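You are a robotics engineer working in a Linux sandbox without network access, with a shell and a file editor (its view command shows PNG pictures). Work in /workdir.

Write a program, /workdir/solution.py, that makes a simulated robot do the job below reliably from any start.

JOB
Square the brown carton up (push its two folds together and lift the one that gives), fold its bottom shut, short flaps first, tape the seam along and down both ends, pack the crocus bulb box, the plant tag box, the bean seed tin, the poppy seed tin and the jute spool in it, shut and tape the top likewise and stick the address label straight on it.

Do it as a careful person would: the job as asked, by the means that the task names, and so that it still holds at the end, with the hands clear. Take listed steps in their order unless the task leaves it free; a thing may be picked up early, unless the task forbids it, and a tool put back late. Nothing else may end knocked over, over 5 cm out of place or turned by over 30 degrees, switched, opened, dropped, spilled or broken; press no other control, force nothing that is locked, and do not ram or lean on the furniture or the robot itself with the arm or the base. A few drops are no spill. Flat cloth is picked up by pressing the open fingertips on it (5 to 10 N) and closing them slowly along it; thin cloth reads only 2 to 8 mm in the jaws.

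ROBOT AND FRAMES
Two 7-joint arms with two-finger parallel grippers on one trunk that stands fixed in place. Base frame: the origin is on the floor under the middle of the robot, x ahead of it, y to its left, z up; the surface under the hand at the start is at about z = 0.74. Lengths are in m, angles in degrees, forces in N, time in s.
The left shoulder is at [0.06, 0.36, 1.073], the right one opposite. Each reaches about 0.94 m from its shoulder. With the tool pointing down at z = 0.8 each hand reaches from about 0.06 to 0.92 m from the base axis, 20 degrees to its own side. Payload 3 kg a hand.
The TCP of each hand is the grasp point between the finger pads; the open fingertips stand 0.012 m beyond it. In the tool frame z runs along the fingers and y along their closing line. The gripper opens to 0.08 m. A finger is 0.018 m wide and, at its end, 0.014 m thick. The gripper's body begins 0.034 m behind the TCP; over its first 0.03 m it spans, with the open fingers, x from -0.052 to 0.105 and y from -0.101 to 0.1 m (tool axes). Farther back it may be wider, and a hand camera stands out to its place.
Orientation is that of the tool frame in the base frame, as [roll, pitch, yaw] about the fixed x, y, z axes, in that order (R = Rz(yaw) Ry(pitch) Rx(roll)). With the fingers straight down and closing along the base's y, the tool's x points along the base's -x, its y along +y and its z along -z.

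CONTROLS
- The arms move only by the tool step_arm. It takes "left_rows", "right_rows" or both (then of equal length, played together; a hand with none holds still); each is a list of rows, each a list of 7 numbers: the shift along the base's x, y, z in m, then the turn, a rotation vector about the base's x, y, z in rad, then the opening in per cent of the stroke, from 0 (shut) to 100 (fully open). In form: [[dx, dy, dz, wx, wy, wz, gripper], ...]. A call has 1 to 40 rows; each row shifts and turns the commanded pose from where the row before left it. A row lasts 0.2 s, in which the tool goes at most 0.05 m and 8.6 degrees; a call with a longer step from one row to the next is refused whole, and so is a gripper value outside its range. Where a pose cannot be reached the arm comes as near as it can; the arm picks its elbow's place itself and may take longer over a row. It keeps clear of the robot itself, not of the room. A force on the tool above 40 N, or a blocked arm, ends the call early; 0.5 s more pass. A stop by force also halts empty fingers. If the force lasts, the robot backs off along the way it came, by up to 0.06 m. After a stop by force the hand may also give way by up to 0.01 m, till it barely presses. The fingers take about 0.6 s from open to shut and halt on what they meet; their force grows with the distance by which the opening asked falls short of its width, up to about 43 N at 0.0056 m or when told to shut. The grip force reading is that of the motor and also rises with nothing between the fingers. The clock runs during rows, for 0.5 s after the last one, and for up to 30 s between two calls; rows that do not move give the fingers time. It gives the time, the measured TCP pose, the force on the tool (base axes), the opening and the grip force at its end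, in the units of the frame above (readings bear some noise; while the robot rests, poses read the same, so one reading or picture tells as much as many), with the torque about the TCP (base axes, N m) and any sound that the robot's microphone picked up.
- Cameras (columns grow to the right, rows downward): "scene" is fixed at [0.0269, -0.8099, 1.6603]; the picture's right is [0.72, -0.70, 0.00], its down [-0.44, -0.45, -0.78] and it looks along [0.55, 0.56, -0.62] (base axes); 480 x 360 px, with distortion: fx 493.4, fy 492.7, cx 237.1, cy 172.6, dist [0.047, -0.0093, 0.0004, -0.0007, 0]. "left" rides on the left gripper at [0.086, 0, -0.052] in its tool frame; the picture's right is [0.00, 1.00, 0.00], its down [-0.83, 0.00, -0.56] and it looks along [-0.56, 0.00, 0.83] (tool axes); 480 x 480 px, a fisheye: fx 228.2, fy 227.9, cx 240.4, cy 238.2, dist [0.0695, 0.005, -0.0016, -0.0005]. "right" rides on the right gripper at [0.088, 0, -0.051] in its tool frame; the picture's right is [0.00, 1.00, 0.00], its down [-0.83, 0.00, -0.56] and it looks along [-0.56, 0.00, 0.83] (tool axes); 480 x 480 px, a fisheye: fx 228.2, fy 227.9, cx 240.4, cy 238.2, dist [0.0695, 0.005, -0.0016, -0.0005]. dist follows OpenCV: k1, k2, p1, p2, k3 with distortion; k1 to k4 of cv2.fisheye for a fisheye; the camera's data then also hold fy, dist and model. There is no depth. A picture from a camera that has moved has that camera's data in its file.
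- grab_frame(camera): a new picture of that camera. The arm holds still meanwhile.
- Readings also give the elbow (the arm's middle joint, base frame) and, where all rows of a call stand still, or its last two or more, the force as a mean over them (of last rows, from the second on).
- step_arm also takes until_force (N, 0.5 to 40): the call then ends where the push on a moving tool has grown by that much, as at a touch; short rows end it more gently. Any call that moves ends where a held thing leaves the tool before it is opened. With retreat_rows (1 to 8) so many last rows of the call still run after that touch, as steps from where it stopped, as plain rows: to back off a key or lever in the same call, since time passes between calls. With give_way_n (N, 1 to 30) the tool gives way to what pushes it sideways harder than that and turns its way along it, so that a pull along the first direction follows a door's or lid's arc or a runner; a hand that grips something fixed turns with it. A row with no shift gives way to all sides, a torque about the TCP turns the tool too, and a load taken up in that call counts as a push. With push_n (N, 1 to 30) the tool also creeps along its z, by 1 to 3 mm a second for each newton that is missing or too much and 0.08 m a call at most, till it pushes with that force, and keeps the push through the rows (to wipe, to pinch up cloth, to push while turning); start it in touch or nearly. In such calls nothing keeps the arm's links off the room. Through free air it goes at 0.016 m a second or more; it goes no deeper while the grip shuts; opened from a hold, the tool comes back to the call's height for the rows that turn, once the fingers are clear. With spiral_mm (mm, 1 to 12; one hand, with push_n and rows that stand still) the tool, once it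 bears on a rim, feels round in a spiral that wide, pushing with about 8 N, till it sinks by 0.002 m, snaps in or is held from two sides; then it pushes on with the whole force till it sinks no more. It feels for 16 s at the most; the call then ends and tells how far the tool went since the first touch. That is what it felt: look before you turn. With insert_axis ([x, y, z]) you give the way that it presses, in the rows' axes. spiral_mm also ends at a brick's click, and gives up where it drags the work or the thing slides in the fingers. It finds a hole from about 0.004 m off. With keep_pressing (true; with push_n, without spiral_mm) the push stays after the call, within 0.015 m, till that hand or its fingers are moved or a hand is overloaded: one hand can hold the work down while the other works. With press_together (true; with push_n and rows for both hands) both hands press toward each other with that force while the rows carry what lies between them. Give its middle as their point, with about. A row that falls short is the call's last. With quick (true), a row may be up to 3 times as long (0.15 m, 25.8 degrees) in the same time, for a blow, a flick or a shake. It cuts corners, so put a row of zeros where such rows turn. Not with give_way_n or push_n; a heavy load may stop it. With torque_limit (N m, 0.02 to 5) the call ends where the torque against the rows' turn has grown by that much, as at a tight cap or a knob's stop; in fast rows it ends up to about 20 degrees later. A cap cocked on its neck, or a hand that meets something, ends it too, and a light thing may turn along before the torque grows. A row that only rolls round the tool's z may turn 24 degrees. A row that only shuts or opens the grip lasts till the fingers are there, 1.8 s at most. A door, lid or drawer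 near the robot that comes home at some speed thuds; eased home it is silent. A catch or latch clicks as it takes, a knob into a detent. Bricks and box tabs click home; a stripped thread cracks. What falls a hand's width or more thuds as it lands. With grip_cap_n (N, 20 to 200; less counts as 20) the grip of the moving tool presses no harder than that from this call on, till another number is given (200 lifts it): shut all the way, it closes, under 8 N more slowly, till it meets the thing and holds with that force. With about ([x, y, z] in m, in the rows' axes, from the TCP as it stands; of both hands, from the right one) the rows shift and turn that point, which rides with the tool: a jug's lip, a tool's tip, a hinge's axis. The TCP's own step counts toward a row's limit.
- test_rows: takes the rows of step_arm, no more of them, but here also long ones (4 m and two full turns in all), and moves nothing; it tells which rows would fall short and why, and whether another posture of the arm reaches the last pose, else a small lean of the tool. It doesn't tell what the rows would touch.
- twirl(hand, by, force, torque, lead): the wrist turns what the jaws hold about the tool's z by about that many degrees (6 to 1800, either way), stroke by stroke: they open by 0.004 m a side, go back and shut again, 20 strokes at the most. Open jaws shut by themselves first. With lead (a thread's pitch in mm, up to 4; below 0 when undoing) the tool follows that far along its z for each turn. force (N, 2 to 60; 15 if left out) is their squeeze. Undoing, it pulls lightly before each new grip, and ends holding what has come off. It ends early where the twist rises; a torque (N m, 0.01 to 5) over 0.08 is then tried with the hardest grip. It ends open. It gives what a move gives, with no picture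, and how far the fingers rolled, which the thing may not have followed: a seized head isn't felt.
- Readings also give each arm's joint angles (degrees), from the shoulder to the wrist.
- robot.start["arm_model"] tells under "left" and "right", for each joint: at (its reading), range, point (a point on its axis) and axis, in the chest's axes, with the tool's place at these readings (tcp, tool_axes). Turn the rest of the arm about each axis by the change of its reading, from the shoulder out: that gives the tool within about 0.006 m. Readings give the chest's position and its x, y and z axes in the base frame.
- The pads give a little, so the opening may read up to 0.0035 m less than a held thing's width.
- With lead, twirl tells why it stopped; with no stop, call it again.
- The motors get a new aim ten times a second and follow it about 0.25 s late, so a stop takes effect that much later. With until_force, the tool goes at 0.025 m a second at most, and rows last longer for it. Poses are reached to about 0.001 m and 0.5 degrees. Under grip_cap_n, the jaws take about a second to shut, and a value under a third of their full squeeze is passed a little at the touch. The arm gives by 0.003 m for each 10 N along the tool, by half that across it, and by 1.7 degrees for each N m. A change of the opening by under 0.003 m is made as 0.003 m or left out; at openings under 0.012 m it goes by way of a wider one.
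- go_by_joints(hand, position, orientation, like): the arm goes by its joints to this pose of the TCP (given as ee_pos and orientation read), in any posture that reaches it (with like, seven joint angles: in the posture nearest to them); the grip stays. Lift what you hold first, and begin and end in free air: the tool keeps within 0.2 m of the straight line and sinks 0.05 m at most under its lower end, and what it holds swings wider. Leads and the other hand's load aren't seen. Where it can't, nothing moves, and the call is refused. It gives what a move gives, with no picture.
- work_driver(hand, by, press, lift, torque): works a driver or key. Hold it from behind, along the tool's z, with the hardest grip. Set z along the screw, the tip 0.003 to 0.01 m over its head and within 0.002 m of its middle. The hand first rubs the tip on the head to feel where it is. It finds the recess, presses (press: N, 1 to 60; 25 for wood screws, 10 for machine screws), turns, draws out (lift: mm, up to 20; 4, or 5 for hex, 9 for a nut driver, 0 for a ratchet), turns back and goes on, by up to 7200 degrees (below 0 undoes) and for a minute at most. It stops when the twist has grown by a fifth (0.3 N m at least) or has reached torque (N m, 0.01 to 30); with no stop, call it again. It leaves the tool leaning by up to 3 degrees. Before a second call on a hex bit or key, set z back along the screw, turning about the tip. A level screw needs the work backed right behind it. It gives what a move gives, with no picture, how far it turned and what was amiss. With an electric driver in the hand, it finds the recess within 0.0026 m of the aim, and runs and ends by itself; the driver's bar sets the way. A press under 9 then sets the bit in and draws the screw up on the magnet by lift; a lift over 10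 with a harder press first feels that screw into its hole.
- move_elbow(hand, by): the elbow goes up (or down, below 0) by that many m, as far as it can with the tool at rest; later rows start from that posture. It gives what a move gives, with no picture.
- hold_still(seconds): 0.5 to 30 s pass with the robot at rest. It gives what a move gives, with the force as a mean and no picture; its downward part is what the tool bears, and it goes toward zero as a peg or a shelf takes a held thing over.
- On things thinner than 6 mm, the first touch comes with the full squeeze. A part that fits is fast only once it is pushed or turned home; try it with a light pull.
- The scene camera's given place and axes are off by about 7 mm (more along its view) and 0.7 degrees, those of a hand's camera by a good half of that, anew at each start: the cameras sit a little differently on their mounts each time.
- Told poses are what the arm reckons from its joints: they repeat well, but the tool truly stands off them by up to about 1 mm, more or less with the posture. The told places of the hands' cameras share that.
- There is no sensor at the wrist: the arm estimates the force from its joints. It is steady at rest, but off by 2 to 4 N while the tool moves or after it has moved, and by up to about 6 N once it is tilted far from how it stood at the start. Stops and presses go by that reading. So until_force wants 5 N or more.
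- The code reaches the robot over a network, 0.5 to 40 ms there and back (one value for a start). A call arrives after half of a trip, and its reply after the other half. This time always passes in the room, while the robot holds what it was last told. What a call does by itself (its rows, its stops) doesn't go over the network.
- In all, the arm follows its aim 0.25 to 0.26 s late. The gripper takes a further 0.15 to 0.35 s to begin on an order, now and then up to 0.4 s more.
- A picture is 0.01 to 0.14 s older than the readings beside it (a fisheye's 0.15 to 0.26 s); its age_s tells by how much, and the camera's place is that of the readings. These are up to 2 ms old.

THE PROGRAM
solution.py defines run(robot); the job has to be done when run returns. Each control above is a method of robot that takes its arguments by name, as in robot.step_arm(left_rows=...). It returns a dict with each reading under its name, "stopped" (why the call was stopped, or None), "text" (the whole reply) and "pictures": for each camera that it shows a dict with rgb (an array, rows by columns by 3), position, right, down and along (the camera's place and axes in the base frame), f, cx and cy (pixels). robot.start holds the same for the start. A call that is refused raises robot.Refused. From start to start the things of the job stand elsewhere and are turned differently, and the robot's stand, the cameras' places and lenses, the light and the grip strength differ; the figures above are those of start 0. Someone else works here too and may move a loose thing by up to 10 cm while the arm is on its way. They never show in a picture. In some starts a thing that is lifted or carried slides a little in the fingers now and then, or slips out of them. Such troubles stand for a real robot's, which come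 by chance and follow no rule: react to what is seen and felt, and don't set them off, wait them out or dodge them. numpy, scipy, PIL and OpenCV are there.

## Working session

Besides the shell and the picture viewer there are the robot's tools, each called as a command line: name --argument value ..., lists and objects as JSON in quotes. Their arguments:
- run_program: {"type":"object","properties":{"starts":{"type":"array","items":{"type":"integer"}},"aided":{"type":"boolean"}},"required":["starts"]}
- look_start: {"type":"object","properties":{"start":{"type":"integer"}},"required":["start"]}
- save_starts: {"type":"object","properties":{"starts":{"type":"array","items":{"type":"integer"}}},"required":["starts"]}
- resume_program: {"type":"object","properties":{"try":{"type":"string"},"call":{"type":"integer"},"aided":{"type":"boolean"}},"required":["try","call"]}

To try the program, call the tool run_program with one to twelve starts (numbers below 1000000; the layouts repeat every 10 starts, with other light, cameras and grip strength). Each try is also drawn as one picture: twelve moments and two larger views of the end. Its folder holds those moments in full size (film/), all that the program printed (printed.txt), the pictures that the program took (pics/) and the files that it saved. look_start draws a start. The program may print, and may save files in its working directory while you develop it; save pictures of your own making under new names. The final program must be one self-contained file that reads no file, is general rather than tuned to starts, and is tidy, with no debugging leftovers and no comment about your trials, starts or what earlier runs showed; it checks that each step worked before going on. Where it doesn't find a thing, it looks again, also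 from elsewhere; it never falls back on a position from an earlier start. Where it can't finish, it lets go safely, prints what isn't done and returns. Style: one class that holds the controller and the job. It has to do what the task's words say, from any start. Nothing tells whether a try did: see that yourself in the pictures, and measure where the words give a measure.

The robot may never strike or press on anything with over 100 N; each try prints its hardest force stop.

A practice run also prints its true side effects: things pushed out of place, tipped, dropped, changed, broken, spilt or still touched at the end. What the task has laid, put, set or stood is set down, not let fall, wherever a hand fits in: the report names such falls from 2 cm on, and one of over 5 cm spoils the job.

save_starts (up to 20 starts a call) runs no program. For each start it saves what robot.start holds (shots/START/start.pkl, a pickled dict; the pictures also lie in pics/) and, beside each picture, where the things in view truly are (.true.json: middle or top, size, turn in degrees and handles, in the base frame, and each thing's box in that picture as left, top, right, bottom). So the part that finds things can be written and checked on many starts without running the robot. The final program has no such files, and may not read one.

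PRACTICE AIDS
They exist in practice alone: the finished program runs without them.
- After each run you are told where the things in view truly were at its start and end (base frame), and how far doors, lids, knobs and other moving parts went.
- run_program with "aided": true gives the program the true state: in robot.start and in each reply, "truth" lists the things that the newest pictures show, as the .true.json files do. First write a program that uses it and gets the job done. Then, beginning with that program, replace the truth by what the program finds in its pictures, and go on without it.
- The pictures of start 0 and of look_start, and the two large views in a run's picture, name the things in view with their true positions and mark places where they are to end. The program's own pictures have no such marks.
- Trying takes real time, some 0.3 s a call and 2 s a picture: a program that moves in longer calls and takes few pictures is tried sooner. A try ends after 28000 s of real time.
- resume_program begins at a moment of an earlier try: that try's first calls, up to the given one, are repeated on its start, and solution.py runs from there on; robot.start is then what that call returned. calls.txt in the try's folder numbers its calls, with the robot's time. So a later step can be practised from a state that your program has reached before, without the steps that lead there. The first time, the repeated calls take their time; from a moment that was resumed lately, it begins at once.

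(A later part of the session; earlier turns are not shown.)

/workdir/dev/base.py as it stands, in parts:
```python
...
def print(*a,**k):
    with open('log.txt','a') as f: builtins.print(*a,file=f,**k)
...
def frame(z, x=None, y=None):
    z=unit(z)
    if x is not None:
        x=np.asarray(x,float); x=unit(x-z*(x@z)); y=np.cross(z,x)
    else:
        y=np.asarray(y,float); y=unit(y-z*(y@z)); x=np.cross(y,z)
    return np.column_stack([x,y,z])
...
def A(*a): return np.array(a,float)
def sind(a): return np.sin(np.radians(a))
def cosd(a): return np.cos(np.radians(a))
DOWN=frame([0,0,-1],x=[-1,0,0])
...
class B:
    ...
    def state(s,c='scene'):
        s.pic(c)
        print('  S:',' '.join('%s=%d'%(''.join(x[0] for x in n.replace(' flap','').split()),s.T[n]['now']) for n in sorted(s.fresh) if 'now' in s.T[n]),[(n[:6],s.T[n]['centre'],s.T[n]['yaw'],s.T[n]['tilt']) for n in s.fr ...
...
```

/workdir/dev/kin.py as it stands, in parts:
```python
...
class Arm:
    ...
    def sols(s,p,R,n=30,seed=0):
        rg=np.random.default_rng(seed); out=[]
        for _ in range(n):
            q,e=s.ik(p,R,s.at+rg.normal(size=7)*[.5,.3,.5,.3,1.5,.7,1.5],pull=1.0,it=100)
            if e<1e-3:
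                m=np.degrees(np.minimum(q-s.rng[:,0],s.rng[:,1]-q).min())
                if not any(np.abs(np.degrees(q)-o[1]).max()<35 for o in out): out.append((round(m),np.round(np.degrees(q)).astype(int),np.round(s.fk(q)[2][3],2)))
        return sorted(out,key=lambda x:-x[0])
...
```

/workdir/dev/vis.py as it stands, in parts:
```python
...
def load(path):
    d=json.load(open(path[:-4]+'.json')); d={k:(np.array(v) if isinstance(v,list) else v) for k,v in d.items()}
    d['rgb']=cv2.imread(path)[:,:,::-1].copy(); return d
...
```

```bash
cd /workdir; cat runs/014_start6/log.txt; python3 dev/vis.py 014 3 1
```

```text
   !! ['left hand out of reach, approached as far as the arm can: row 20 (row 20: joint 2, 7 at its end (1 is at the shoulder); short by 0.009 m and 7.0 degrees)']
l t 23.4 [ 0.6364 -0.0315  0.853 ] e [ 16.4 -52.1  16.4] 49.0 F [-1.5, -0.4, 3.8] w 0.08 [-38, 99, 70, 112, -32, -2, -209]
r t 25.1 [ 0.5346 -0.1485  0.944 ] e [-0.3  0.7 -0.8] 0.3 F [0.7, 3.0, -5.1] w 0.0221 [-11, 25, 12, 128, 82, 89, -17]
     roller [ 0.641  -0.1346  0.7898] tq [-0.25, 0.25, -0.04] ff 39.1
r t 28.2 [ 0.5354 -0.1476  0.9097] e [0.5 1.6 2.9] 2.1 F [-1.2, 3.5, 5.4] w 0.0219 [-11, 30, 11, 126, 81, 88, -22]
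     roller [ 0.6479 -0.1331  0.76  ] tq [-0.21, -0.8, -0.13] ff 38.9
  S: bb=0 bt=0 bw=178 fb=0 ft=0 lb=0 lt=0 lw=2 [('brown ', [0.626, -0.173, 0.742], -84.0, 0), ('green ', [0.576, -0.141, 0.895], 6.0, 90)]
r t 30.0 [ 0.5058 -0.1512  0.9098] e [0.8 1.1 3. ] 2.2 F [1.5, 2.2, 4.0] w 0.0219 [-11, 28, 11, 131, 81, 88, -25]
     roller [ 0.6185 -0.1366  0.7603] tq [0.02, -0.81, -0.17] ff 39.1
  S: bb=0 bt=0 bw=178 fb=0 ft=0 lb=0 lt=0 lw=2 [('brown ', [0.626, -0.173, 0.742], -84.0, 0), ('green ', [0.547, -0.145, 0.895], 6.0, 90)]
r t 31.8 [ 0.475  -0.1541  0.9096] e [-0.2  1.3  2.8] 2.2 F [2.1, 2.4, 4.7] w 0.0219 [-12, 25, 11, 137, 81, 88, -28]
     roller [ 0.5877 -0.1395  0.7601] tq [0.14, -0.67, 0.17] ff 38.7
  S: bb=0 bt=0 bw=178 fb=0 ft=0 lb=0 lt=0 lw=2 [('brown ', [0.626, -0.173, 0.742], -84.0, 0), ('green ', [0.516, -0.148, 0.895], 6.0, 90)]
r t 34.0 [ 0.4347 -0.1577  0.9095] e [-0.7  1.9  2.7] 2.2 F [0.6, 3.4, 4.8] w 0.0219 [-12, 21, 11, 144, 81, 89, -31]
     roller [ 0.5474 -0.1429  0.76  ] tq [-0.16, -0.95, 0.01] ff 38.9
  S: bb=0 bt=0 bw=178 fb=0 ft=0 lb=0 lt=0 lw=2 [('brown ', [0.626, -0.173, 0.742], -84.0, 0), ('green ', [0.476, -0.152, 0.895], 6.0, 90)]
r t 36.1 [ 0.4345 -0.1587  0.9442] e [-0.9  0.9 -0.6] 0.3 F [1.2, 2.6, -5.3] w 0.0221 [-13, 15, 12, 146, 82, 90, -25]
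     roller [ 0.5414 -0.1447  0.7904] tq [-0.25, 0.31, -0.14] ff 38.9
  S: bb=0 bt=0 bw=178 fb=0 ft=0 lb=0 lt=0 lw=2 [('brown ', [0.626, -0.173, 0.742], -84.0, 0), ('green ', [0.475, -0.152, 0.928], 6.0, 90)]
r t 37.7 [ 0.3949 -0.1626  1.0143] e [-0.7  1.2 -0.5] 0.3 F [1.3, 2.3, -4.4] w 0.0221 [-14, -3, 11, 155, 83, 95, -18]
     roller [ 0.5018 -0.1486  0.8605] tq [-0.12, 0.32, -0.17] ff 39.0
  S: bb=0 bt=0 bw=178 fb=0 ft=0 lb=0 lt=0 lw=2 [('brown ', [0.626, -0.173, 0.742], -84.0, 0), ('green ', [0.435, -0.157, 0.998], 6.0, 90)]
/workdir/runs/014_start6 ['021_left', '026_left', '028_left', '031_left', '033_left', '035_left', '038_left']
```

View /workdir/v/m.png

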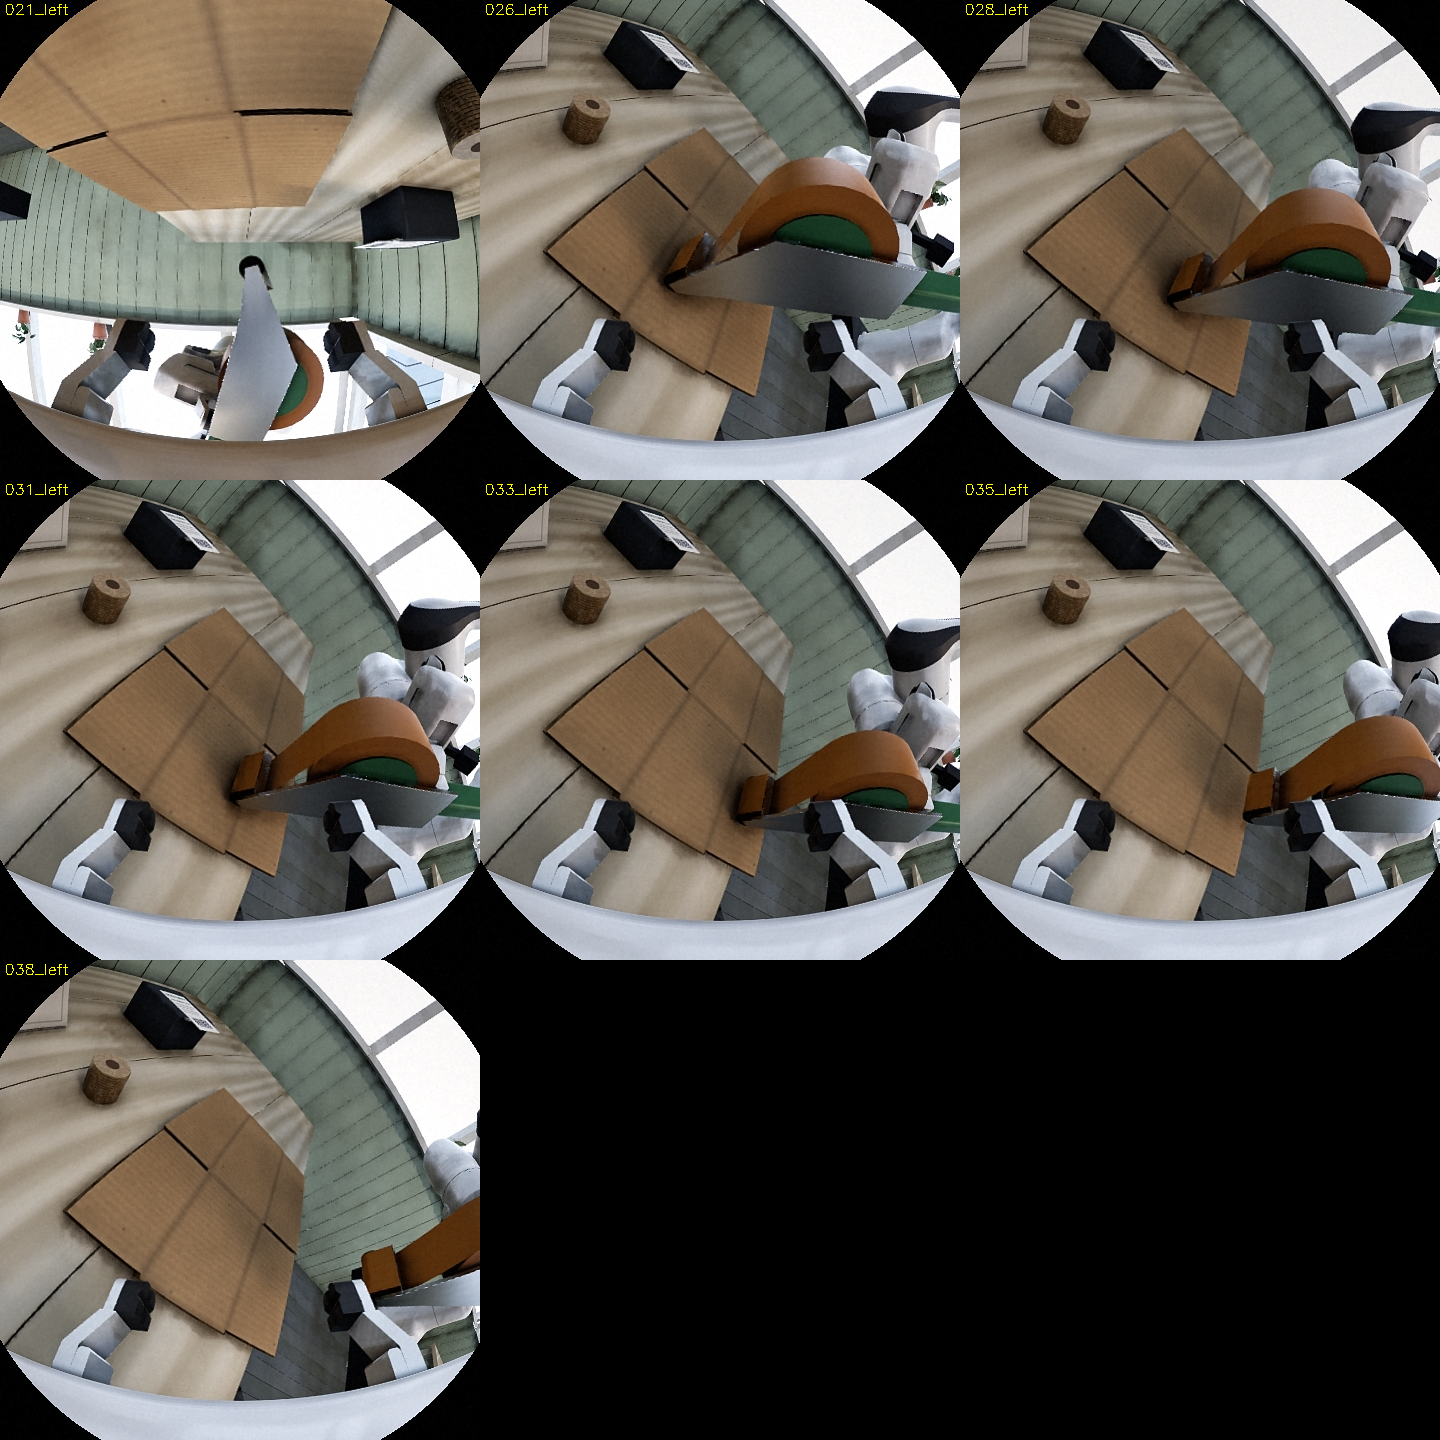

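```bash
cd /workdir
cat > dev/k1.py <<'EOF'
import sys; sys.path.insert(0,'/workdir/dev')
from kin import *
from base import frame,A,cosd,sind,Rz,DOWN
import json,glob
for s in range(10):
    d=json.load(open(f'/workdir/shots/{s}/pics/000_scene.true.json'))
    T={e['name']:e for f in glob.glob(f'/workdir/shots/{s}/pics/*.true.json') for e in json.load(open(f))}
    print(s,[(n[:5],T[n]['centre'][:2],T[n]['yaw']) for n in sorted(T) if 'yaw' in T[n] and 'centre' in T[n]])
a=Arm('right')
for p in (A(0.52,-0.3,0.865),A(0.64,-0.1,0.865)):
  for yaw in (-20,0,20,45):
    for pitch in (0,20):
      for sgn in (1,-1):
        z=A(cosd(pitch)*cosd(yaw),cosd(pitch)*sind(yaw),-sind(pitch)); R=frame(z,y=[0,0,sgn])
        o=a.sols(p,R,n=12)
        print(p,yaw,pitch,sgn,[(x[0],list(map(int,x[1]))) for x in o[:2]])
EOF
python3 dev/k1.py
```

```text
Traceback (most recent call last):
  File "/workdir/dev/k1.py", line 7, in <module>
    T={e['name']:e for f in glob.glob(f'/workdir/shots/{s}/pics/*.true.json') for e in json.load(open(f))}
       ~^^^^^^^^
TypeError: string indices must be integers, not 'str'
```

```bash
cd /workdir; sed -i "s/for e in json.load(open(f))}/for e in json.load(open(f))['things']}/" dev/k1.py; python3 -c "
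import json; d=json.load(open('shots/0/pics/000_scene.true.json')); print(type(d), d.keys())"; python3 dev/k1.py
```

```text
<class 'dict'> dict_keys(['time_s', 'things'])
0 [('addre', [0.91, -0.312], -73.0), ('bean ', [0.621, 0.165], -88.0), ('brown', [0.654, -0.068], -94.0), ('crocu', [0.714, 0.325], -13.0), ('jute ', [0.742, 0.123], 45.0), ('plant', [0.835, 0.181], -32.0), ('poppy', [0.894, 0.074], -84.0)]
1 [('addre', [0.94, -0.28], -90.0), ('bean ', [0.57, 0.3], 150.0), ('brown', [0.661, -0.138], -93.0), ('crocu', [0.569, 0.177], 48.0), ('jute ', [0.861, 0.175], 18.0), ('plant', [0.695, 0.247], 155.0), ('poppy', [0.88, -0.035], 147.0)]
2 [('addre', [0.876, -0.299], -107.0), ('bean ', [0.651, 0.075], -45.0), ('brown', [0.645, -0.111], -72.0), ('crocu', [0.615, 0.17], 87.0), ('jute ', [0.859, -0.169], -98.0), ('plant', [0.596, 0.262], -13.0), ('poppy', [0.698, 0.336], -123.0)]
3 [('addre', [0.931, -0.277], -93.0), ('bean ', [0.632, 0.267], -31.0), ('crocu', [0.592, 0.159], -44.0), ('jute ', [0.895, -0.13], 25.0), ('plant', [0.734, 0.127], 37.0), ('poppy', [0.78, 0.295], -22.0)]
4 [('addre', [0.919, -0.362], -93.0), ('bean ', [0.766, 0.197], -2.0), ('brown', [0.744, -0.136], -94.0), ('crocu', [0.707, 0.041], 19.0), ('jute ', [0.936, -0.211], -64.0), ('plant', [0.678, 0.152], -76.0), ('poppy', [0.799, 0.102], 127.0)]
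5 [('addre', [0.947, -0.299], -102.0), ('bean ', [0.626, 0.33], -91.0), ('brown', [0.635, -0.119], -66.0), ('crocu', [0.643, 0.08], -179.0), ('jute ', [0.775, 0.098], -141.0), ('plant', [0.828, -0.049], -72.0), ('poppy', [0.715, 0.178], 58.0)]
6 [('addre', [0.922, -0.396], -90.0), ('bean ', [0.597, 0.163], 68.0), ('brown', [0.626, -0.173], -84.0), ('crocu', [0.869, -0.008], -49.0), ('jute ', [0.836, -0.171], 46.0), ('plant', [0.745, 0.189], 18.0), ('poppy', [0.841, 0.138], 164.0)]
7 [('addre', [0.935, -0.281], -84.0), ('bean ', [0.665, 0.198], -24.0), ('brown', [0.621, -0.095], -82.0), ('crocu', [0.828, 0.226], -88.0), ('jute ', [0.892, -0.155], 35.0), ('plant', [0.606, 0.366], 104.0), ('poppy', [0.735, 0.117], -90.0)]
8 [('addre', [0.955, -0.297], -117.0), ('bean ', [0.897, 0.138], 4.0), ('brown', [0.744, -0.077], -83.0), ('crocu', [0.64, 0.165], 43.0), ('jute ', [0.58, 0.055], 91.0), ('plant', [0.777, 0.121], -81.0), ('poppy', [0.793, 0.271], -57.0)]
9 [('addre', [0.903, -0.228], -92.0), ('bean ', [0.562, 0.209], 5.0), ('crocu', [0.93, 0.217], 172.0), ('jute ', [0.721, 0.302], -94.0), ('plant', [0.613, 0.383], 63.0), ('poppy', [0.842, 0.354], -168.0)]
[ 0.52  -0.3    0.865] -20 0 1 [(21, [77, 34, -44, 153, -124, 70, -79]), (9, [-74, 82, 54, 158, 155, 106, -159])]
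[ 0.52  -0.3    0.865] -20 0 -1 [(19, [28, 22, -2, 155, -134, 88, 89]), (13, [-91, -43, 127, 152, -120, 61, 106])]
[ 0.52  -0.3    0.865] -20 20 1 [(20, [43, 12, -23, 154, -136, 56, -97]), (1, [117, 96, -61, 141, 163, 12, 42])]
[ 0.52  -0.3    0.865] -20 20 -1 [(22, [-97, -25, 120, 152, -134, 44, 95]), (20, [45, 12, -25, 154, -136, 55, 83])]
[ 0.52  -0.3    0.865] 0 0 1 [(18, [98, 60, -58, 156, -139, 64, -46]), (16, [-82, 69, 56, 158, 148, 79, -148])]
[ 0.52  -0.3    0.865] 0 0 -1 [(16, [-84, 72, 56, 158, 147, 77, 30]), (7, [54, 26, -33, 160, -157, 86, 104])]
[ 0.52  -0.3    0.865] 0 20 1 []
[ 0.52  -0.3    0.865] 0 20 -1 []
[ 0.52  -0.3    0.865] 20 0 1 [(19, [-82, 55, 58, 155, 135, 61, -127]), (15, [97, 75, -55, 159, -149, 84, -27])]
[ 0.52  -0.3    0.865] 20 0 -1 [(20, [-86, 62, 59, 154, 134, 56, 49])]
[ 0.52  -0.3    0.865] 20 20 1 [(5, [-20, 10, 21, 157, 159, 56, -88]), (4, [28, 10, -24, 157, 160, 58, -81])]
[ 0.52  -0.3    0.865] 20 20 -1 [(6, [-62, 20, 58, 156, 158, 51, 79]), (5, [-24, 10, 24, 157, 159, 56, 91])]
[ 0.52  -0.3    0.865] 45 0 1 [(24, [-38, 26, 21, 150, 116, 80, -89]), (9, [84, 89, -54, 156, -155, 120, -16])]
[ 0.52  -0.3    0.865] 45 0 -1 [(26, [-74, 42, 53, 148, 107, 58, 83]), (4, [-90, 95, 45, 139, -96, -27, -121])]
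[ 0.52  -0.3    0.865] 45 20 1 [(22, [-18, 13, 11, 152, 121, 59, -77]), (21, [25, 14, -31, 153, 124, 67, -73])]
[ 0.52  -0.3    0.865] 45 20 -1 [(25, [-72, 29, 62, 149, 117, 40, 92]), (17, [-26, 13, 18, 152, 121, 58, 102])]
[ 0.64  -0.1    0.865] -20 0 1 [(55, [69, 44, -32, 118, -107, 62, -103])]
[ 0.64  -0.1    0.865] -20 0 -1 [(47, [47, 38, -9, 119, -116, 75, 72])]
[ 0.64  -0.1    0.865] -20 20 1 [(55, [59, 34, -27, 119, -105, 44, -115]), (8, [87, 75, -51, 99, 119, -25, 58])]
[ 0.64  -0.1    0.865] -20 20 -1 [(51, [33, 31, 2, 120, -113, 56, 61]), (51, [76, 42, -46, 118, -99, 33, 68])]
[ 0.64  -0.1    0.865] 0 0 1 [(33, [82, 50, -48, 124, -131, 53, -79]), (0, [-45, 88, 65, 130, 164, 88, -160])]
[ 0.64  -0.1    0.865] 0 0 -1 [(22, [47, 35, -14, 127, -142, 70, 85]), (0, [-45, 88, 65, 130, 164, 88, 20])]
[ 0.64  -0.1    0.865] 0 20 1 [(25, [52, 30, -23, 122, -139, 40, -100]), (1, [104, 96, -71, 112, 163, 11, 26])]
[ 0.64  -0.1    0.865] 0 20 -1 [(22, [16, 28, 13, 125, -142, 50, 67]), (2, [105, 97, -71, 112, 161, 11, -150])]
[ 0.64  -0.1    0.865] 20 0 1 [(10, [92, 64, -58, 127, -154, 58, -49]), (4, [-45, 70, 61, 129, 160, 66, -141])]
[ 0.64  -0.1    0.865] 20 0 -1 [(5, [-46, 73, 62, 129, 159, 65, 37])]
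[ 0.64  -0.1    0.865] 20 20 1 []
[ 0.64  -0.1    0.865] 20 20 -1 []
[ 0.64  -0.1    0.865] 45 0 1 [(30, [-38, 55, 52, 124, 134, 51, -108]), (0, [94, 85, -64, 130, -164, 84, -23])]
[ 0.64  -0.1    0.865] 45 0 -1 [(32, [-45, 63, 59, 122, 132, 44, 65])]
[ 0.64  -0.1    0.865] 45 20 1 [(19, [0, 30, 20, 123, 145, 40, -82])]
[ 0.64  -0.1    0.865] 45 20 -1 [(16, [-34, 47, 54, 119, 148, 27, 72]), (0, [91, 69, -68, 130, 164, 71, -206])]
```

```bash
cd /workdir; cat > dev/e1.py <<'EOF'
def run(robot):
    b=B(robot); up=A(0,0,1); Z=0.74
    C=A(*b.T['brown carton']['centre']); C[2]=Z; yaw=b.T['brown carton']['yaw']
    def hands(th,pre,bl=0,br=0,dz=0,turn=0,shift=A(0,0,0)):
        u=A(cosd(yaw+turn),sind(yaw+turn),0); v=np.cross(up,u)
        u0=A(cosd(yaw),sind(yaw),0)
        top=C+0.26*u0+shift              # foot of the right fold
        lf=top-(0.22+0.15*cosd(th))*u
        RL=frame(-up*cosd(bl)+u*sind(bl),x=-u); RR=frame(-up*cosd(br)+u*sind(br),x=u)
        h=0.002+0.018*sind(bl)
        pl=lf+up*(h+dz)+u*(pre+ (0 if th<20 else (h-0.004)*cosd(th)/sind(th)-0.0035*sind(th)))-RL@A(-0.009,0,0.012)
        s=min(0.012,0.003+0.15*sind(th)*0.3)
        pr=top+up*(0.005+0.15*sind(max(th-2,0))+dz)+u*(-pre+0.0035*sind(th))-RR@A(-0.009,0,0.012-s)
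        return (pl,RL,70),(pr,RR,70)
    def go(*a,v=0.01,**k):
        l,r=hands(*a,**k); b.go(l,r,v=v,w=4)
    l,r=hands(2,-0.008,dz=0.15); b.go(l,r)
    go(2,-0.008,v=0.03); go(2,0.0125,v=0.004)
    for th in (4,6,8,11,15): go(th,0.0125,v=0.005)
    b.state()
    go(25,0.006); b.state()
    go(35,0.004,br=5); b.state()
    go(45,0.003,bl=12,br=15); b.state()
    go(55,0.002,bl=24,br=22); b.state()
    go(65,0.002,bl=26,br=25); b.state()
    go(78,0.002,bl=26,br=25); b.state()
    go(70,0.0,bl=26,br=25); b.state()
    go(60,0.0,bl=26,br=25); b.state()
    go(50,-0.002,bl=22,br=25); b.state()
    go(50,-0.02,bl=22,br=25); b.state()
    go(50,-0.03,bl=22,br=25,dz=0.1,v=0.03); b.state()
EOF
cat dev/base.py dev/e1.py > solution.py
```

```text
(no output)
```

run_program --starts '[6]' --aided true

```text
start 6: the program ran to its end; ended at 24 s after 31 calls; force stops 0; side effects: none; picture: runs/015_start6/film.png
truly, at the start (base frame, m): brown carton middle [0.626, -0.173, 0.742], turned -84.0 degrees; crocus bulb box middle [0.869, -0.008, 0.76], turned -49.0 degrees; brown carton inside top [0.582, -0.178, 0.818], turned -84.0 degrees; plant tag box middle [0.745, 0.189, 0.752], turned 18.0 degrees; bean seed tin middle [0.597, 0.163, 0.756], turned 68.0 degrees; poppy seed tin middle [0.841, 0.138, 0.754], turned 164.0 degrees; jute spool middle [0.836, -0.171, 0.76], turned 46.0 degrees; address label middle [0.922, -0.396, 0.815], turned -90.0 degrees; brown carton back bottom flap middle [0.554, -0.332, 0.751], turned to 0.0 degrees (shut 90.0, open 0.0); brown carton front bottom flap middle [0.538, -0.183, 0.742], turned to 0.0 degrees (shut 90.0, open 0.0); brown carton left bottom flap middle [0.538, -0.147, 0.748], turned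 to 0.0 degrees (shut 90.0, open 0.0); brown carton back wall middle [0.642, -0.322, 0.751], turned to 178.0 degrees (shut 90.0, open 0.0); brown carton left top flap middle [0.707, -0.129, 0.748], turned to 0.0 degrees (shut 90.0, open 0.0); brown carton left wall middle [0.622, -0.138, 0.748], turned to 2.0 degrees (shut 90.0, open 0.0); brown carton right wall middle [0.646, -0.357, 0.744], turned to 2.0 degrees (shut 90.0, open 0.0); brown carton front top flap middle [0.714, -0.163, 0.742], turned to 0.0 degrees (shut 90.0, open 0.0)
truly, at the end (base frame, m): brown carton middle [0.632, -0.224, 0.742], turned -84.0 degrees; crocus bulb box middle [0.869, -0.008, 0.76], turned -49.0 degrees; brown carton inside top [0.588, -0.229, 0.818], turned -84.0 degrees; plant tag box middle [0.745, 0.189, 0.752], turned 18.0 degrees; bean seed tin middle [0.597, 0.163, 0.756], turned 68.0 degrees; poppy seed tin middle [0.841, 0.138, 0.754], turned 164.0 degrees; jute spool middle [0.836, -0.171, 0.76], turned 46.0 degrees; address label middle [0.922, -0.396, 0.815], turned -90.0 degrees; brown carton left wall middle [0.627, -0.181, 0.778], turned to 25.5 degrees (shut 90.0, open 0.0); brown carton left top flap middle [0.712, -0.172, 0.778], turned to 0.0 degrees (shut 90.0, open 0.0); brown carton left bottom flap middle [0.543, -0.191, 0.778], turned to 0.0 degrees (shut 90.0, open 0.0); brown carton back wall middle [0.647, -0.359, 0.81], turned to 154.5 degrees (shut 90.0, open 0.0); brown carton right wall middle [0.652, -0.402, 0.774], turned to 25.5 degrees (shut 90.0, open 0.0); brown carton back bottom flap middle [0.559, -0.368, 0.81], turned to 0.0 degrees (shut 90.0, open 0.0); brown carton front top flap middle [0.72, -0.214, 0.742], turned to 0.1 degrees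 (shut 90.0, open 0.0); brown carton front bottom flap middle [0.544, -0.234, 0.742], turned to 0.1 degrees (shut 90.0, open 0.0)
truly, parts that move: brown carton back bottom flap turns from 90 (shut) to 0 (open) degrees: 0 at the start, 0 to 0 on the way, 0 at the end; brown carton front bottom flap turns from 90 (shut) to 0 (open) degrees: 0 at the start, 0 to 0.1 on the way, 0.1 at the end; brown carton left bottom flap turns from 90 (shut) to 0 (open) degrees: 0 at the start, 0 to 0 on the way, 0 at the end; brown carton back wall turns from 90 (shut) to 0 (open) degrees: 178 at the start, 100.4 to 178 on the way, 154.5 at the end; brown carton left top flap turns from 90 (shut) to 0 (open) degrees: 0 at the start, 0 to 0 on the way, 0 at the end; brown carton left wall turns from 90 (shut) to 0 (open) degrees: 2 at the start, 2 to 79.6 on the way, 25.5 at the end; brown carton right wall turns from 90 (shut) to 0 (open) degrees: 2 at the start, 2 to 79.6 on the way, 25.5 at the end; brown carton front top flap turns from 90 (shut) to 0 (open) degrees: 0 at the start, 0 to 0.1 on the way, 0.1 at the end
```

```bash
cd /workdir; cat runs/015_start6/log.txt | cut -c1-170
```

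```text
l t 3.3 [ 0.6127 -0.0463  0.904 ] e [-0.   0.5  0. ] 0.2 F [-2.4, -0.4, 1.0] w 0.0559 [20, 36, 19, 94, -14, 52, -39]
r t 3.3 [ 0.655  -0.4486  0.9032] e [0.  0.  0.8] 0.3 F [-0.3, 0.1, 1.8] w 0.0559 [-4, 22, -5, 116, 3, 43, -107]
l t 4.9 [ 0.613  -0.0466  0.7541] e [0.3 0.2 0.1] 0.3 F [-0.1, -0.2, 2.2] w 0.0559 [23, 52, 15, 91, -19, 40, -37]
r t 4.9 [ 0.6558 -0.4477  0.7537] e [0.8 0.9 1.3] 0.2 F [-1.0, 1.4, 1.6] w 0.0559 [-5, 40, -3, 113, 4, 27, -107]
l t 6.6 [ 0.6172 -0.0553  0.7538] e [ 2.3 11.9 -0.2] 0.9 F [-5.5, 25.1, 8.2] w 0.0561 [24, 53, 15, 88, -19, 42, -37]
r t 6.6 [ 0.6537 -0.4406  0.7546] e [  0.9 -12.4   2.2] 0.8 F [2.0, -23.2, -0.1] w 0.0559 [-3, 39, -5, 114, 5, 27, -107]
l t 7.3 [ 0.6173 -0.0553  0.7538] e [ 2.4 12.1 -0.2] 0.9 F [-5.1, 24.8, 7.5] w 0.0561 [24, 53, 15, 88, -19, 42, -37]
r t 7.3 [ 0.6536 -0.4405  0.7583] e [  0.8 -12.2   2.2] 0.9 F [1.8, -23.4, 0.1] w 0.0559 [-3, 39, -5, 114, 5, 27, -106]
l t 8.1 [ 0.6177 -0.0556  0.7538] e [ 2.7 12.3 -0.2] 1.0 F [-4.5, 26.1, 7.9] w 0.0561 [24, 53, 15, 87, -19, 42, -37]
r t 8.1 [ 0.6538 -0.4408  0.7623] e [  1.  -12.3   2.5] 0.9 F [3.2, -24.8, 0.1] w 0.0559 [-2, 38, -5, 114, 5, 27, -106]
l t 8.8 [ 0.6178 -0.056   0.7537] e [ 2.8 12.5 -0.3] 0.9 F [-5.2, 25.7, 7.9] w 0.0561 [24, 54, 15, 87, -19, 42, -37]
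r t 8.8 [ 0.6533 -0.4407  0.7657] e [  0.4 -12.1   2.3] 1.0 F [3.1, -22.6, 1.3] w 0.0559 [-3, 38, -5, 115, 5, 28, -106]
l t 9.7 [ 0.6185 -0.0574  0.7539] e [ 3.3 12.4 -0.1] 0.9 F [-3.5, 26.1, 7.6] w 0.0561 [24, 54, 15, 87, -19, 43, -37]
r t 9.7 [ 0.6538 -0.4411  0.7721] e [  0.9 -12.3   3.2] 0.9 F [2.3, -22.6, 1.4] w 0.0559 [-3, 37, -5, 115, 5, 28, -106]
l t 10.7 [ 0.6194 -0.059   0.7536] e [ 4.  13.2 -0.4] 0.8 F [-3.7, 27.0, 8.3] w 0.0561 [24, 54, 15, 86, -19, 43, -37]
r t 10.7 [ 0.6537 -0.4411  0.7824] e [  0.8 -12.1   3.7] 0.9 F [2.7, -22.8, 4.3] w 0.0559 [-3, 35, -5, 115, 5, 29, -106]
  S: bb=0 bw=166 fb=0 ft=0 lb=0 lt=0 lw=13 rb=0 [('brown ', [0.63, -0.177, 0.742], -84.0, 0)]
l t 11.8 [ 0.6175 -0.064   0.7536] e [ 2.4  4.9 -0.4] 0.3 F [1.2, 6.7, 3.4] w 0.0561 [25, 54, 15, 86, -18, 42, -36]
r t 11.8 [ 0.6533 -0.4392  0.8046] e [-0.3 -3.2  1. ] 0.4 F [0.5, -6.8, 1.4] w 0.0559 [-3, 32, -5, 116, 5, 31, -106]
  S: bb=0 bw=156 fb=0 ft=0 lb=0 lt=0 lw=23 rb=0 [('brown ', [0.629, -0.183, 0.742], -84.0, 0)]
l t 13.0 [ 0.6181 -0.0775  0.7532] e [ 1.8  3.3 -0.8] 0.2 F [0.4, 6.5, 1.0] w 0.0561 [26, 56, 15, 84, -18, 43, -36]
r t 13.0 [ 0.6545 -0.4402  0.8293] e [ 0.6 -1.7  1.8] 0.1 F [-1.6, -4.1, 0.8] w 0.0561 [2, 30, -9, 117, -1, 33, -101]
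  S: bb=0 bw=145 fb=0 ft=0 lb=0 lt=0 lw=34 rb=0 [('brown ', [0.63, -0.197, 0.742], -84.0, 0)]
l t 14.2 [ 0.6197 -0.0945  0.7539] e [ 1.5  3.8 -1.7] 0.3 F [-1.8, 8.9, 2.7] w 0.0559 [20, 56, 21, 88, -15, 31, -41]
r t 14.2 [ 0.654  -0.4415  0.8516] e [-0.  -1.8  2. ] 0.1 F [-0.2, -5.0, 2.7] w 0.0561 [11, 28, -17, 118, -13, 33, -89]
  S: bb=0 bw=134 lb=0 lt=0 lw=45 rb=0 rt=0 rw=45 [('brown ', [0.632, -0.215, 0.743], -84.0, 1)]
l t 15.3 [ 0.6218 -0.1136  0.7558] e [ 1.7  3.4 -0.8] 0.2 F [1.3, 6.0, 0.2] w 0.0561 [13, 59, 28, 91, -12, 20, -47]
r t 15.3 [ 0.6544 -0.4416  0.8704] e [ 0.3 -0.9  2.2] 0.0 F [-0.7, -3.2, 3.6] w 0.0561 [17, 26, -22, 119, -21, 35, -81]
  S: bb=0 bw=123 lb=0 lt=0 lw=56 rb=0 rt=0 rw=56 [('brown ', [0.634, -0.236, 0.745], -84.0, 2)]
l t 16.5 [ 0.6235 -0.1352  0.755 ] e [ 1.2  2.8 -1.7] 0.4 F [-0.7, 4.3, 0.7] w 0.0559 [15, 62, 29, 87, -12, 20, -47]
r t 16.5 [ 0.6538 -0.4415  0.8843] e [-0.4 -0.6  1.8] 0.2 F [-1.2, -2.6, 4.0] w 0.0561 [20, 25, -24, 119, -25, 37, -78]
  S: bb=0 bw=113 lb=0 lt=0 lw=66 rb=0 rt=0 rw=66 [('brown ', [0.636, -0.258, 0.745], -84.0, 2)]
l t 17.9 [ 0.6265 -0.166   0.755 ] e [ 1.   2.3 -1.7] 0.4 F [-1.3, 5.2, -1.0] w 0.0559 [18, 65, 29, 80, -11, 22, -46]
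r t 17.9 [ 0.6539 -0.4417  0.8963] e [-0.3 -0.6  2. ] 0.2 F [0.7, -2.2, 1.4] w 0.0561 [20, 24, -24, 119, -25, 38, -79]
  S: bb=0 bw=100 lb=0 lt=0 lw=79 rb=0 rt=0 rw=79 [('brown ', [0.64, -0.291, 0.745], -84.0, 2)]
l t 19.1 [ 0.6247 -0.146   0.7554] e [ 1.4  1.3 -1.3] 0.3 F [-0.3, 1.9, -0.1] w 0.0559 [16, 63, 29, 85, -12, 21, -47]
r t 19.1 [ 0.6546 -0.4422  0.8896] e [0.2 0.8 1.7] 0.3 F [-0.8, -1.1, 4.1] w 0.0559 [19, 24, -24, 119, -25, 38, -79]
  S: bb=0 bw=109 lb=0 lt=0 lw=70 rb=0 rt=0 rw=70 [('brown ', [0.638, -0.27, 0.744], -84.0, 1)]
l t 20.2 [ 0.6215 -0.1242  0.7564] e [ 0.5  1.1 -0.3] 0.3 F [-0.9, 1.6, 0.7] w 0.0559 [13, 60, 30, 90, -12, 19, -48]
r t 20.2 [ 0.6544 -0.4428  0.8779] e [ 0.1 -0.1  1.9] 0.3 F [-2.5, -1.6, 3.7] w 0.0561 [19, 26, -24, 119, -25, 36, -78]
  S: bb=0 bw=119 lb=0 lt=0 lw=61 rb=0 rt=0 rw=61 [('brown ', [0.635, -0.248, 0.744], -84.0, 1)]
l t 21.4 [ 0.619  -0.1027  0.7553] e [ 0.3  0.7 -1.2] 0.3 F [-0.6, 2.0, 1.8] w 0.0559 [13, 58, 27, 92, -12, 21, -46]
r t 21.4 [ 0.6543 -0.4435  0.8613] e [-0.2  0.8  1. ] 0.2 F [-0.9, 1.1, -0.3] w 0.0559 [19, 28, -24, 119, -25, 34, -78]
  S: bb=0 bw=130 lb=0 lt=0 lw=49 rb=0 rt=0 rw=49 [('brown ', [0.633, -0.226, 0.743], -84.0, 1)]
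l t 22.4 [ 0.618  -0.0843  0.7557] e [ 1.2  1.2 -0.8] 0.4 F [0.0, -1.2, 1.7] w 0.0559 [11, 56, 28, 96, -12, 19, -48]
r t 22.4 [ 0.6567 -0.4606  0.8612] e [0.3 1.6 0.9] 0.3 F [-1.4, 3.3, 0.9] w 0.0559 [17, 28, -24, 118, -25, 34, -79]
  S: bb=0 bt=0 bw=154 lb=0 lt=0 lw=25 rb=0 rw=25 [('brown ', [0.632, -0.224, 0.742], -84.0, 0)]
l t 23.7 [ 0.6154 -0.0742  0.8553] e [-0.4  1.4 -1.2] 0.3 F [-1.6, 0.1, -0.7] w 0.0559 [6, 44, 33, 102, -10, 26, -47]
r t 23.7 [ 0.6577 -0.4709  0.9609] e [0.3 1.3 0.6] 0.2 F [-1.4, 0.7, 1.4] w 0.0559 [19, 18, -26, 117, -24, 45, -84]
  S: bb=0 bw=154 fb=0 ft=0 lb=0 lt=0 lw=25 rw=25 [('brown ', [0.632, -0.224, 0.742], -84.0, 0)]
```

View /workdir/runs/015_start6/film.png

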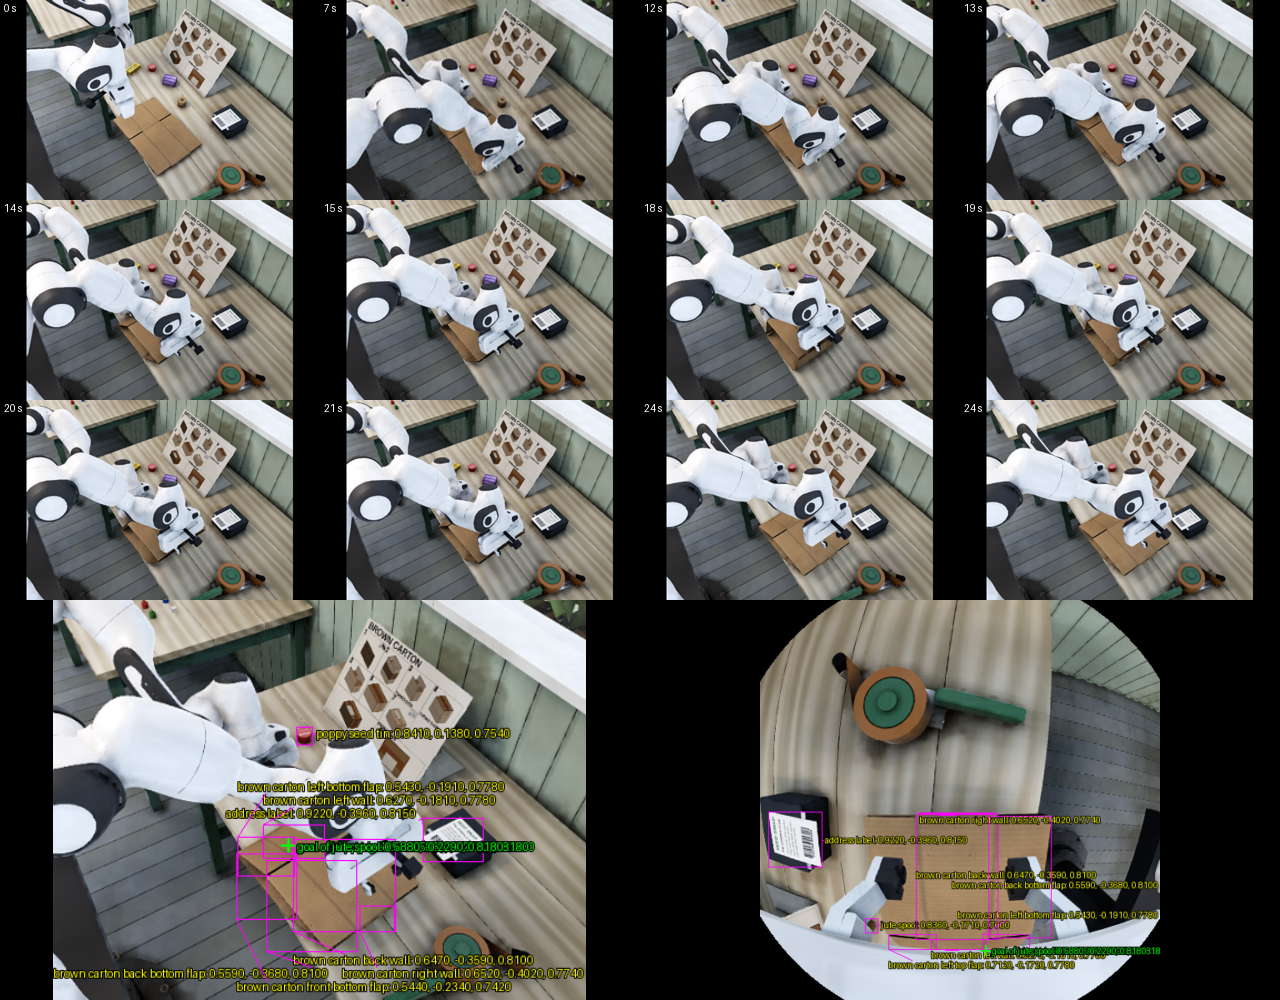

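```bash
cd /workdir; cat runs/015_start6/calls.txt | cut -c1-100 | sed -n 15,26p; cat > dev/e1.py <<'EOF'
def run(robot):
    b=B(robot); up=A(0,0,1); Z=0.74
    C=A(0.626,-0.173,Z); yaw=-84
    def hands(th,pre,bl=0,br=0,dz=0,turn=0,shift=A(0,0,0),hl=0):
        u=A(cosd(yaw+turn),sind(yaw+turn),0); v=np.cross(up,u)
        u0=A(cosd(yaw),sind(yaw),0)
        top=C+0.26*u0+shift              # foot of the right fold
        lf=top-(0.22+0.15*cosd(th))*u
        RL=frame(-up*cosd(bl)+u*sind(bl),x=-u); RR=frame(-up*cosd(br)+u*sind(br),x=u)
        h=max(hl,0.002+0.018*sind(bl))
        pl=lf+up*(h+dz)+u*(pre+ (0 if th<20 else (h-0.004)*cosd(th)/sind(th)-0.0035*sind(th)))-RL@A(-0.009,0,0.012)
        s=min(0.012,0.003+0.15*sind(th)*0.3)
        pr=top+up*(0.005+0.15*sind(max(th-2,0))+dz)+u*(-pre+0.0035*sind(th))-RR@A(-0.009,0,0.012-s)
        return (pl,RL,70),(pr,RR,70)
    def go(*a,v=0.01,**k):
        l,r=hands(*a,**k); b.go(l,r,v=v,w=4)
    go(78,0.0,bl=35,br=25,hl=0.025); b.state()
    go(86,0.001,bl=42,br=25,hl=0.035); b.state()
    go(93,0.002,bl=47,br=25,hl=0.042); b.state()
    go(100,0.002,bl=52,br=25,hl=0.048); b.state()
    go(93,-0.002,bl=47,br=25,hl=0.042); b.state()
    go(80,-0.004,bl=47,br=25,hl=0.042); b.state()
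    go(65,-0.006,bl=47,br=25,hl=0.042); b.state()
    go(50,-0.04,bl=47,br=25,hl=0.042); b.state()
    robot.hold_still(seconds=10); b.state()
EOF
cat dev/base.py dev/e1.py > solution.py
```

```text
15 14.2 s grab_frame
16 15.3 s step_arm
17 15.4 s grab_frame
18 16.5 s step_arm
19 16.6 s grab_frame
20 17.9 s step_arm
21 17.9 s grab_frame
22 19.1 s step_arm
23 19.1 s grab_frame
24 20.2 s step_arm
25 20.2 s grab_frame
26 21.4 s step_arm
```

resume_program --try "015_start6" --call 20 --aided true

```text
start 6: the program ran to its end; ended at 38 s after 18 calls; force stops 0; side effects: none; picture: runs/016_start6/film.png
truly, at the start (base frame, m): brown carton middle [0.626, -0.173, 0.742], turned -84.0 degrees; crocus bulb box middle [0.869, -0.008, 0.76], turned -49.0 degrees; brown carton inside top [0.582, -0.178, 0.818], turned -84.0 degrees; plant tag box middle [0.745, 0.189, 0.752], turned 18.0 degrees; bean seed tin middle [0.597, 0.163, 0.756], turned 68.0 degrees; poppy seed tin middle [0.841, 0.138, 0.754], turned 164.0 degrees; jute spool middle [0.836, -0.171, 0.76], turned 46.0 degrees; address label middle [0.922, -0.396, 0.815], turned -90.0 degrees; brown carton back bottom flap middle [0.554, -0.332, 0.751], turned to 0.0 degrees (shut 90.0, open 0.0); brown carton front bottom flap middle [0.538, -0.183, 0.742], turned to 0.0 degrees (shut 90.0, open 0.0); brown carton left bottom flap middle [0.538, -0.147, 0.748], turned to 0.0 degrees (shut 90.0, open 0.0); brown carton back wall middle [0.642, -0.322, 0.751], turned to 178.0 degrees (shut 90.0, open 0.0); brown carton left top flap middle [0.707, -0.129, 0.748], turned to 0.0 degrees (shut 90.0, open 0.0); brown carton left wall middle [0.622, -0.138, 0.748], turned to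 2.0 degrees (shut 90.0, open 0.0); brown carton right wall middle [0.646, -0.357, 0.744], turned to 2.0 degrees (shut 90.0, open 0.0); brown carton front top flap middle [0.714, -0.163, 0.742], turned to 0.0 degrees (shut 90.0, open 0.0)
truly, at the end (base frame, m): brown carton middle [0.635, -0.254, 0.742], turned -84.0 degrees; crocus bulb box middle [0.869, -0.008, 0.76], turned -49.0 degrees; brown carton inside top [0.591, -0.258, 0.818], turned -84.0 degrees; plant tag box middle [0.745, 0.189, 0.752], turned 18.0 degrees; bean seed tin middle [0.597, 0.163, 0.756], turned 68.0 degrees; poppy seed tin middle [0.841, 0.138, 0.754], turned 164.0 degrees; jute spool middle [0.836, -0.171, 0.76], turned 46.0 degrees; address label middle [0.922, -0.396, 0.815], turned -90.0 degrees; brown carton right wall middle [0.652, -0.416, 0.797], turned to 46.8 degrees (shut 90.0, open 0.0); brown carton left wall middle [0.629, -0.194, 0.8], turned to 46.8 degrees (shut 90.0, open 0.0); brown carton right top flap middle [0.736, -0.407, 0.797], turned to 0.0 degrees (shut 90.0, open 0.0); brown carton right bottom flap middle [0.567, -0.424, 0.797], turned to 0.0 degrees (shut 90.0, open 0.0); brown carton back wall middle [0.646, -0.356, 0.855], turned to 133.2 degrees (shut 90.0, open 0.0); brown carton left bottom flap middle [0.544, -0.203, 0.8], turned to 0.0 degrees (shut 90.0, open 0.0); brown carton left top flap middle [0.713, -0.185, 0.8], turned to 0.0 degrees (shut 90.0, open 0.0); brown carton back top flap middle [0.734, -0.347, 0.855], turned to 0.0 degrees (shut 90.0, open 0.0)
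truly, parts that move: brown carton back bottom flap turns from 90 (shut) to 0 (open) degrees: 0 at the start, 0 to 0 on the way, 0 at the end; brown carton front bottom flap turns from 90 (shut) to 0 (open) degrees: 0 at the start, 0 to 0 on the way, 0 at the end; brown carton left bottom flap turns from 90 (shut) to 0 (open) degrees: 0 at the start, 0 to 0 on the way, 0 at the end; brown carton back wall turns from 90 (shut) to 0 (open) degrees: 178 at the start, 70.9 to 178 on the way, 133.2 at the end; brown carton left top flap turns from 90 (shut) to 0 (open) degrees: 0 at the start, 0 to 0 on the way, 0 at the end; brown carton left wall turns from 90 (shut) to 0 (open) degrees: 2 at the start, 2 to 109.1 on the way, 46.8 at the end; brown carton right wall turns from 90 (shut) to 0 (open) degrees: 2 at the start, 2 to 109.1 on the way, 46.8 at the end; brown carton front top flap turns from 90 (shut) to 0 (open) degrees: 0 at the start, 0 to 0.1 on the way, 0.1 at the end
```

```bash
cd /workdir; cat runs/016_start6/log.txt | cut -c1-170
```

```text
l t 19.1 [ 0.6258 -0.1686  0.7714] e [0.3 0.  1.7] 0.2 F [-0.8, 2.5, 0.7] w 0.0561 [12, 66, 36, 85, -10, 15, -52]
r t 19.1 [ 0.6546 -0.4425  0.8957] e [0.2 0.6 1.4] 0.3 F [-0.7, -1.2, 5.8] w 0.0561 [20, 24, -24, 119, -25, 38, -79]
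  S: bb=0 bw=95 lb=0 lt=0 lw=84 rb=0 rt=0 rw=84 [('brown ', [0.64, -0.292, 0.754], -83.0, 6)]
l t 20.3 [ 0.6275 -0.1884  0.7789] e [-0. -1.  1.] 0.4 F [-1.0, 2.0, 0.5] w 0.0561 [9, 71, 42, 83, -10, 12, -57]
r t 20.3 [ 0.6542 -0.4408  0.8967] e [-0.1  1.4 -1.3] 0.3 F [-2.6, -0.4, 2.3] w 0.0561 [20, 24, -24, 119, -26, 38, -78]
  S: bb=0 bw=84 lb=0 lt=0 lw=95 rb=0 rt=0 rw=95 [('brown ', [0.641, -0.312, 0.759], -84.0, 9)]
l t 21.3 [ 0.6286 -0.2041  0.7842] e [-0.5 -1.8  0.6] 0.2 F [-0.8, 2.5, 1.7] w 0.0559 [7, 75, 47, 81, -10, 10, -61]
r t 21.3 [ 0.6541 -0.4396  0.8972] e [-0.1  1.6 -1.6] 0.4 F [-1.9, 0.4, 0.6] w 0.0559 [20, 23, -24, 119, -26, 38, -78]
  S: bb=0 bw=76 lb=0 lt=0 lw=103 rb=0 rt=0 rw=103 [('brown ', [0.642, -0.327, 0.762], -83.0, 11)]
l t 22.2 [ 0.6295 -0.2159  0.7893] e [-0.9 -1.3  1. ] 0.4 F [-0.4, 1.0, 0.6] w 0.0561 [6, 79, 52, 80, -10, 8, -65]
r t 22.2 [ 0.654  -0.4401  0.8967] e [-0.2  1.  -0.6] 0.3 F [-2.6, 0.8, 1.1] w 0.0561 [20, 24, -24, 119, -26, 38, -78]
  S: bb=0 bw=70 lb=0 lt=0 lw=109 rb=0 rt=0 rw=109 [('brown ', [0.643, -0.338, 0.765], -83.0, 12)]
l t 23.3 [ 0.6284 -0.1992  0.7849] e [-0.3 -0.9  1.3] 0.2 F [-1.4, 0.3, 2.5] w 0.0559 [7, 75, 47, 82, -10, 9, -61]
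r t 23.3 [ 0.6545 -0.444   0.8974] e [-0.1  1.2 -1.4] 0.3 F [-2.7, 0.3, 0.8] w 0.0559 [20, 24, -24, 119, -26, 38, -78]
  S: bb=0 bw=80 lb=0 lt=0 lw=99 rb=0 rt=0 rw=99 [('brown ', [0.643, -0.322, 0.762], -83.0, 11)]
l t 24.5 [ 0.6258 -0.1726  0.7847] e [-0.  -1.3  1.1] 0.2 F [0.0, 2.0, 0.9] w 0.0559 [2, 73, 48, 88, -10, 8, -62]
r t 24.5 [ 0.6549 -0.4462  0.8939] e [ 0.1  0.9 -1.6] 0.3 F [-1.5, 0.0, 0.0] w 0.0559 [19, 24, -24, 119, -26, 38, -78]
  S: bb=0 bw=91 lb=0 lt=0 lw=88 rb=0 rt=0 rw=88 [('brown ', [0.64, -0.296, 0.762], -83.0, 10)]
l t 25.6 [ 0.6221 -0.1443  0.7852] e [-0.8 -0.9  1.6] 0.2 F [0.0, 3.0, 1.4] w 0.0559 [-2, 71, 49, 94, -11, 6, -63]
r t 25.6 [ 0.6552 -0.4476  0.8818] e [ 0.2  1.2 -0.7] 0.3 F [-0.5, -1.2, 4.2] w 0.0559 [19, 25, -24, 119, -25, 36, -78]
  S: bb=0 bw=103 lb=0 lt=0 lw=76 rb=0 rt=0 rw=76 [('brown ', [0.636, -0.267, 0.762], -84.0, 11)]
l t 27.4 [ 0.617  -0.0932  0.785 ] e [-0.4 -1.9  1.4] 0.2 F [-0.5, 0.5, 1.5] w 0.0559 [-11, 70, 51, 103, -12, 4, -65]
r t 27.4 [ 0.6591 -0.4809  0.8588] e [ 0.6  1.2 -1.5] 0.4 F [-0.7, 1.6, 1.4] w 0.0559 [17, 30, -26, 118, -24, 32, -81]
  S: bt=0 bw=133 lb=0 lt=0 lw=46 rb=0 rt=0 rw=46 [('brown ', [0.635, -0.254, 0.742], -84.0, 0)]
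  S: bt=0 bw=133 lb=0 lt=0 lw=46 rb=0 rt=0 rw=46 [('brown ', [0.635, -0.254, 0.742], -84.0, 0)]
```

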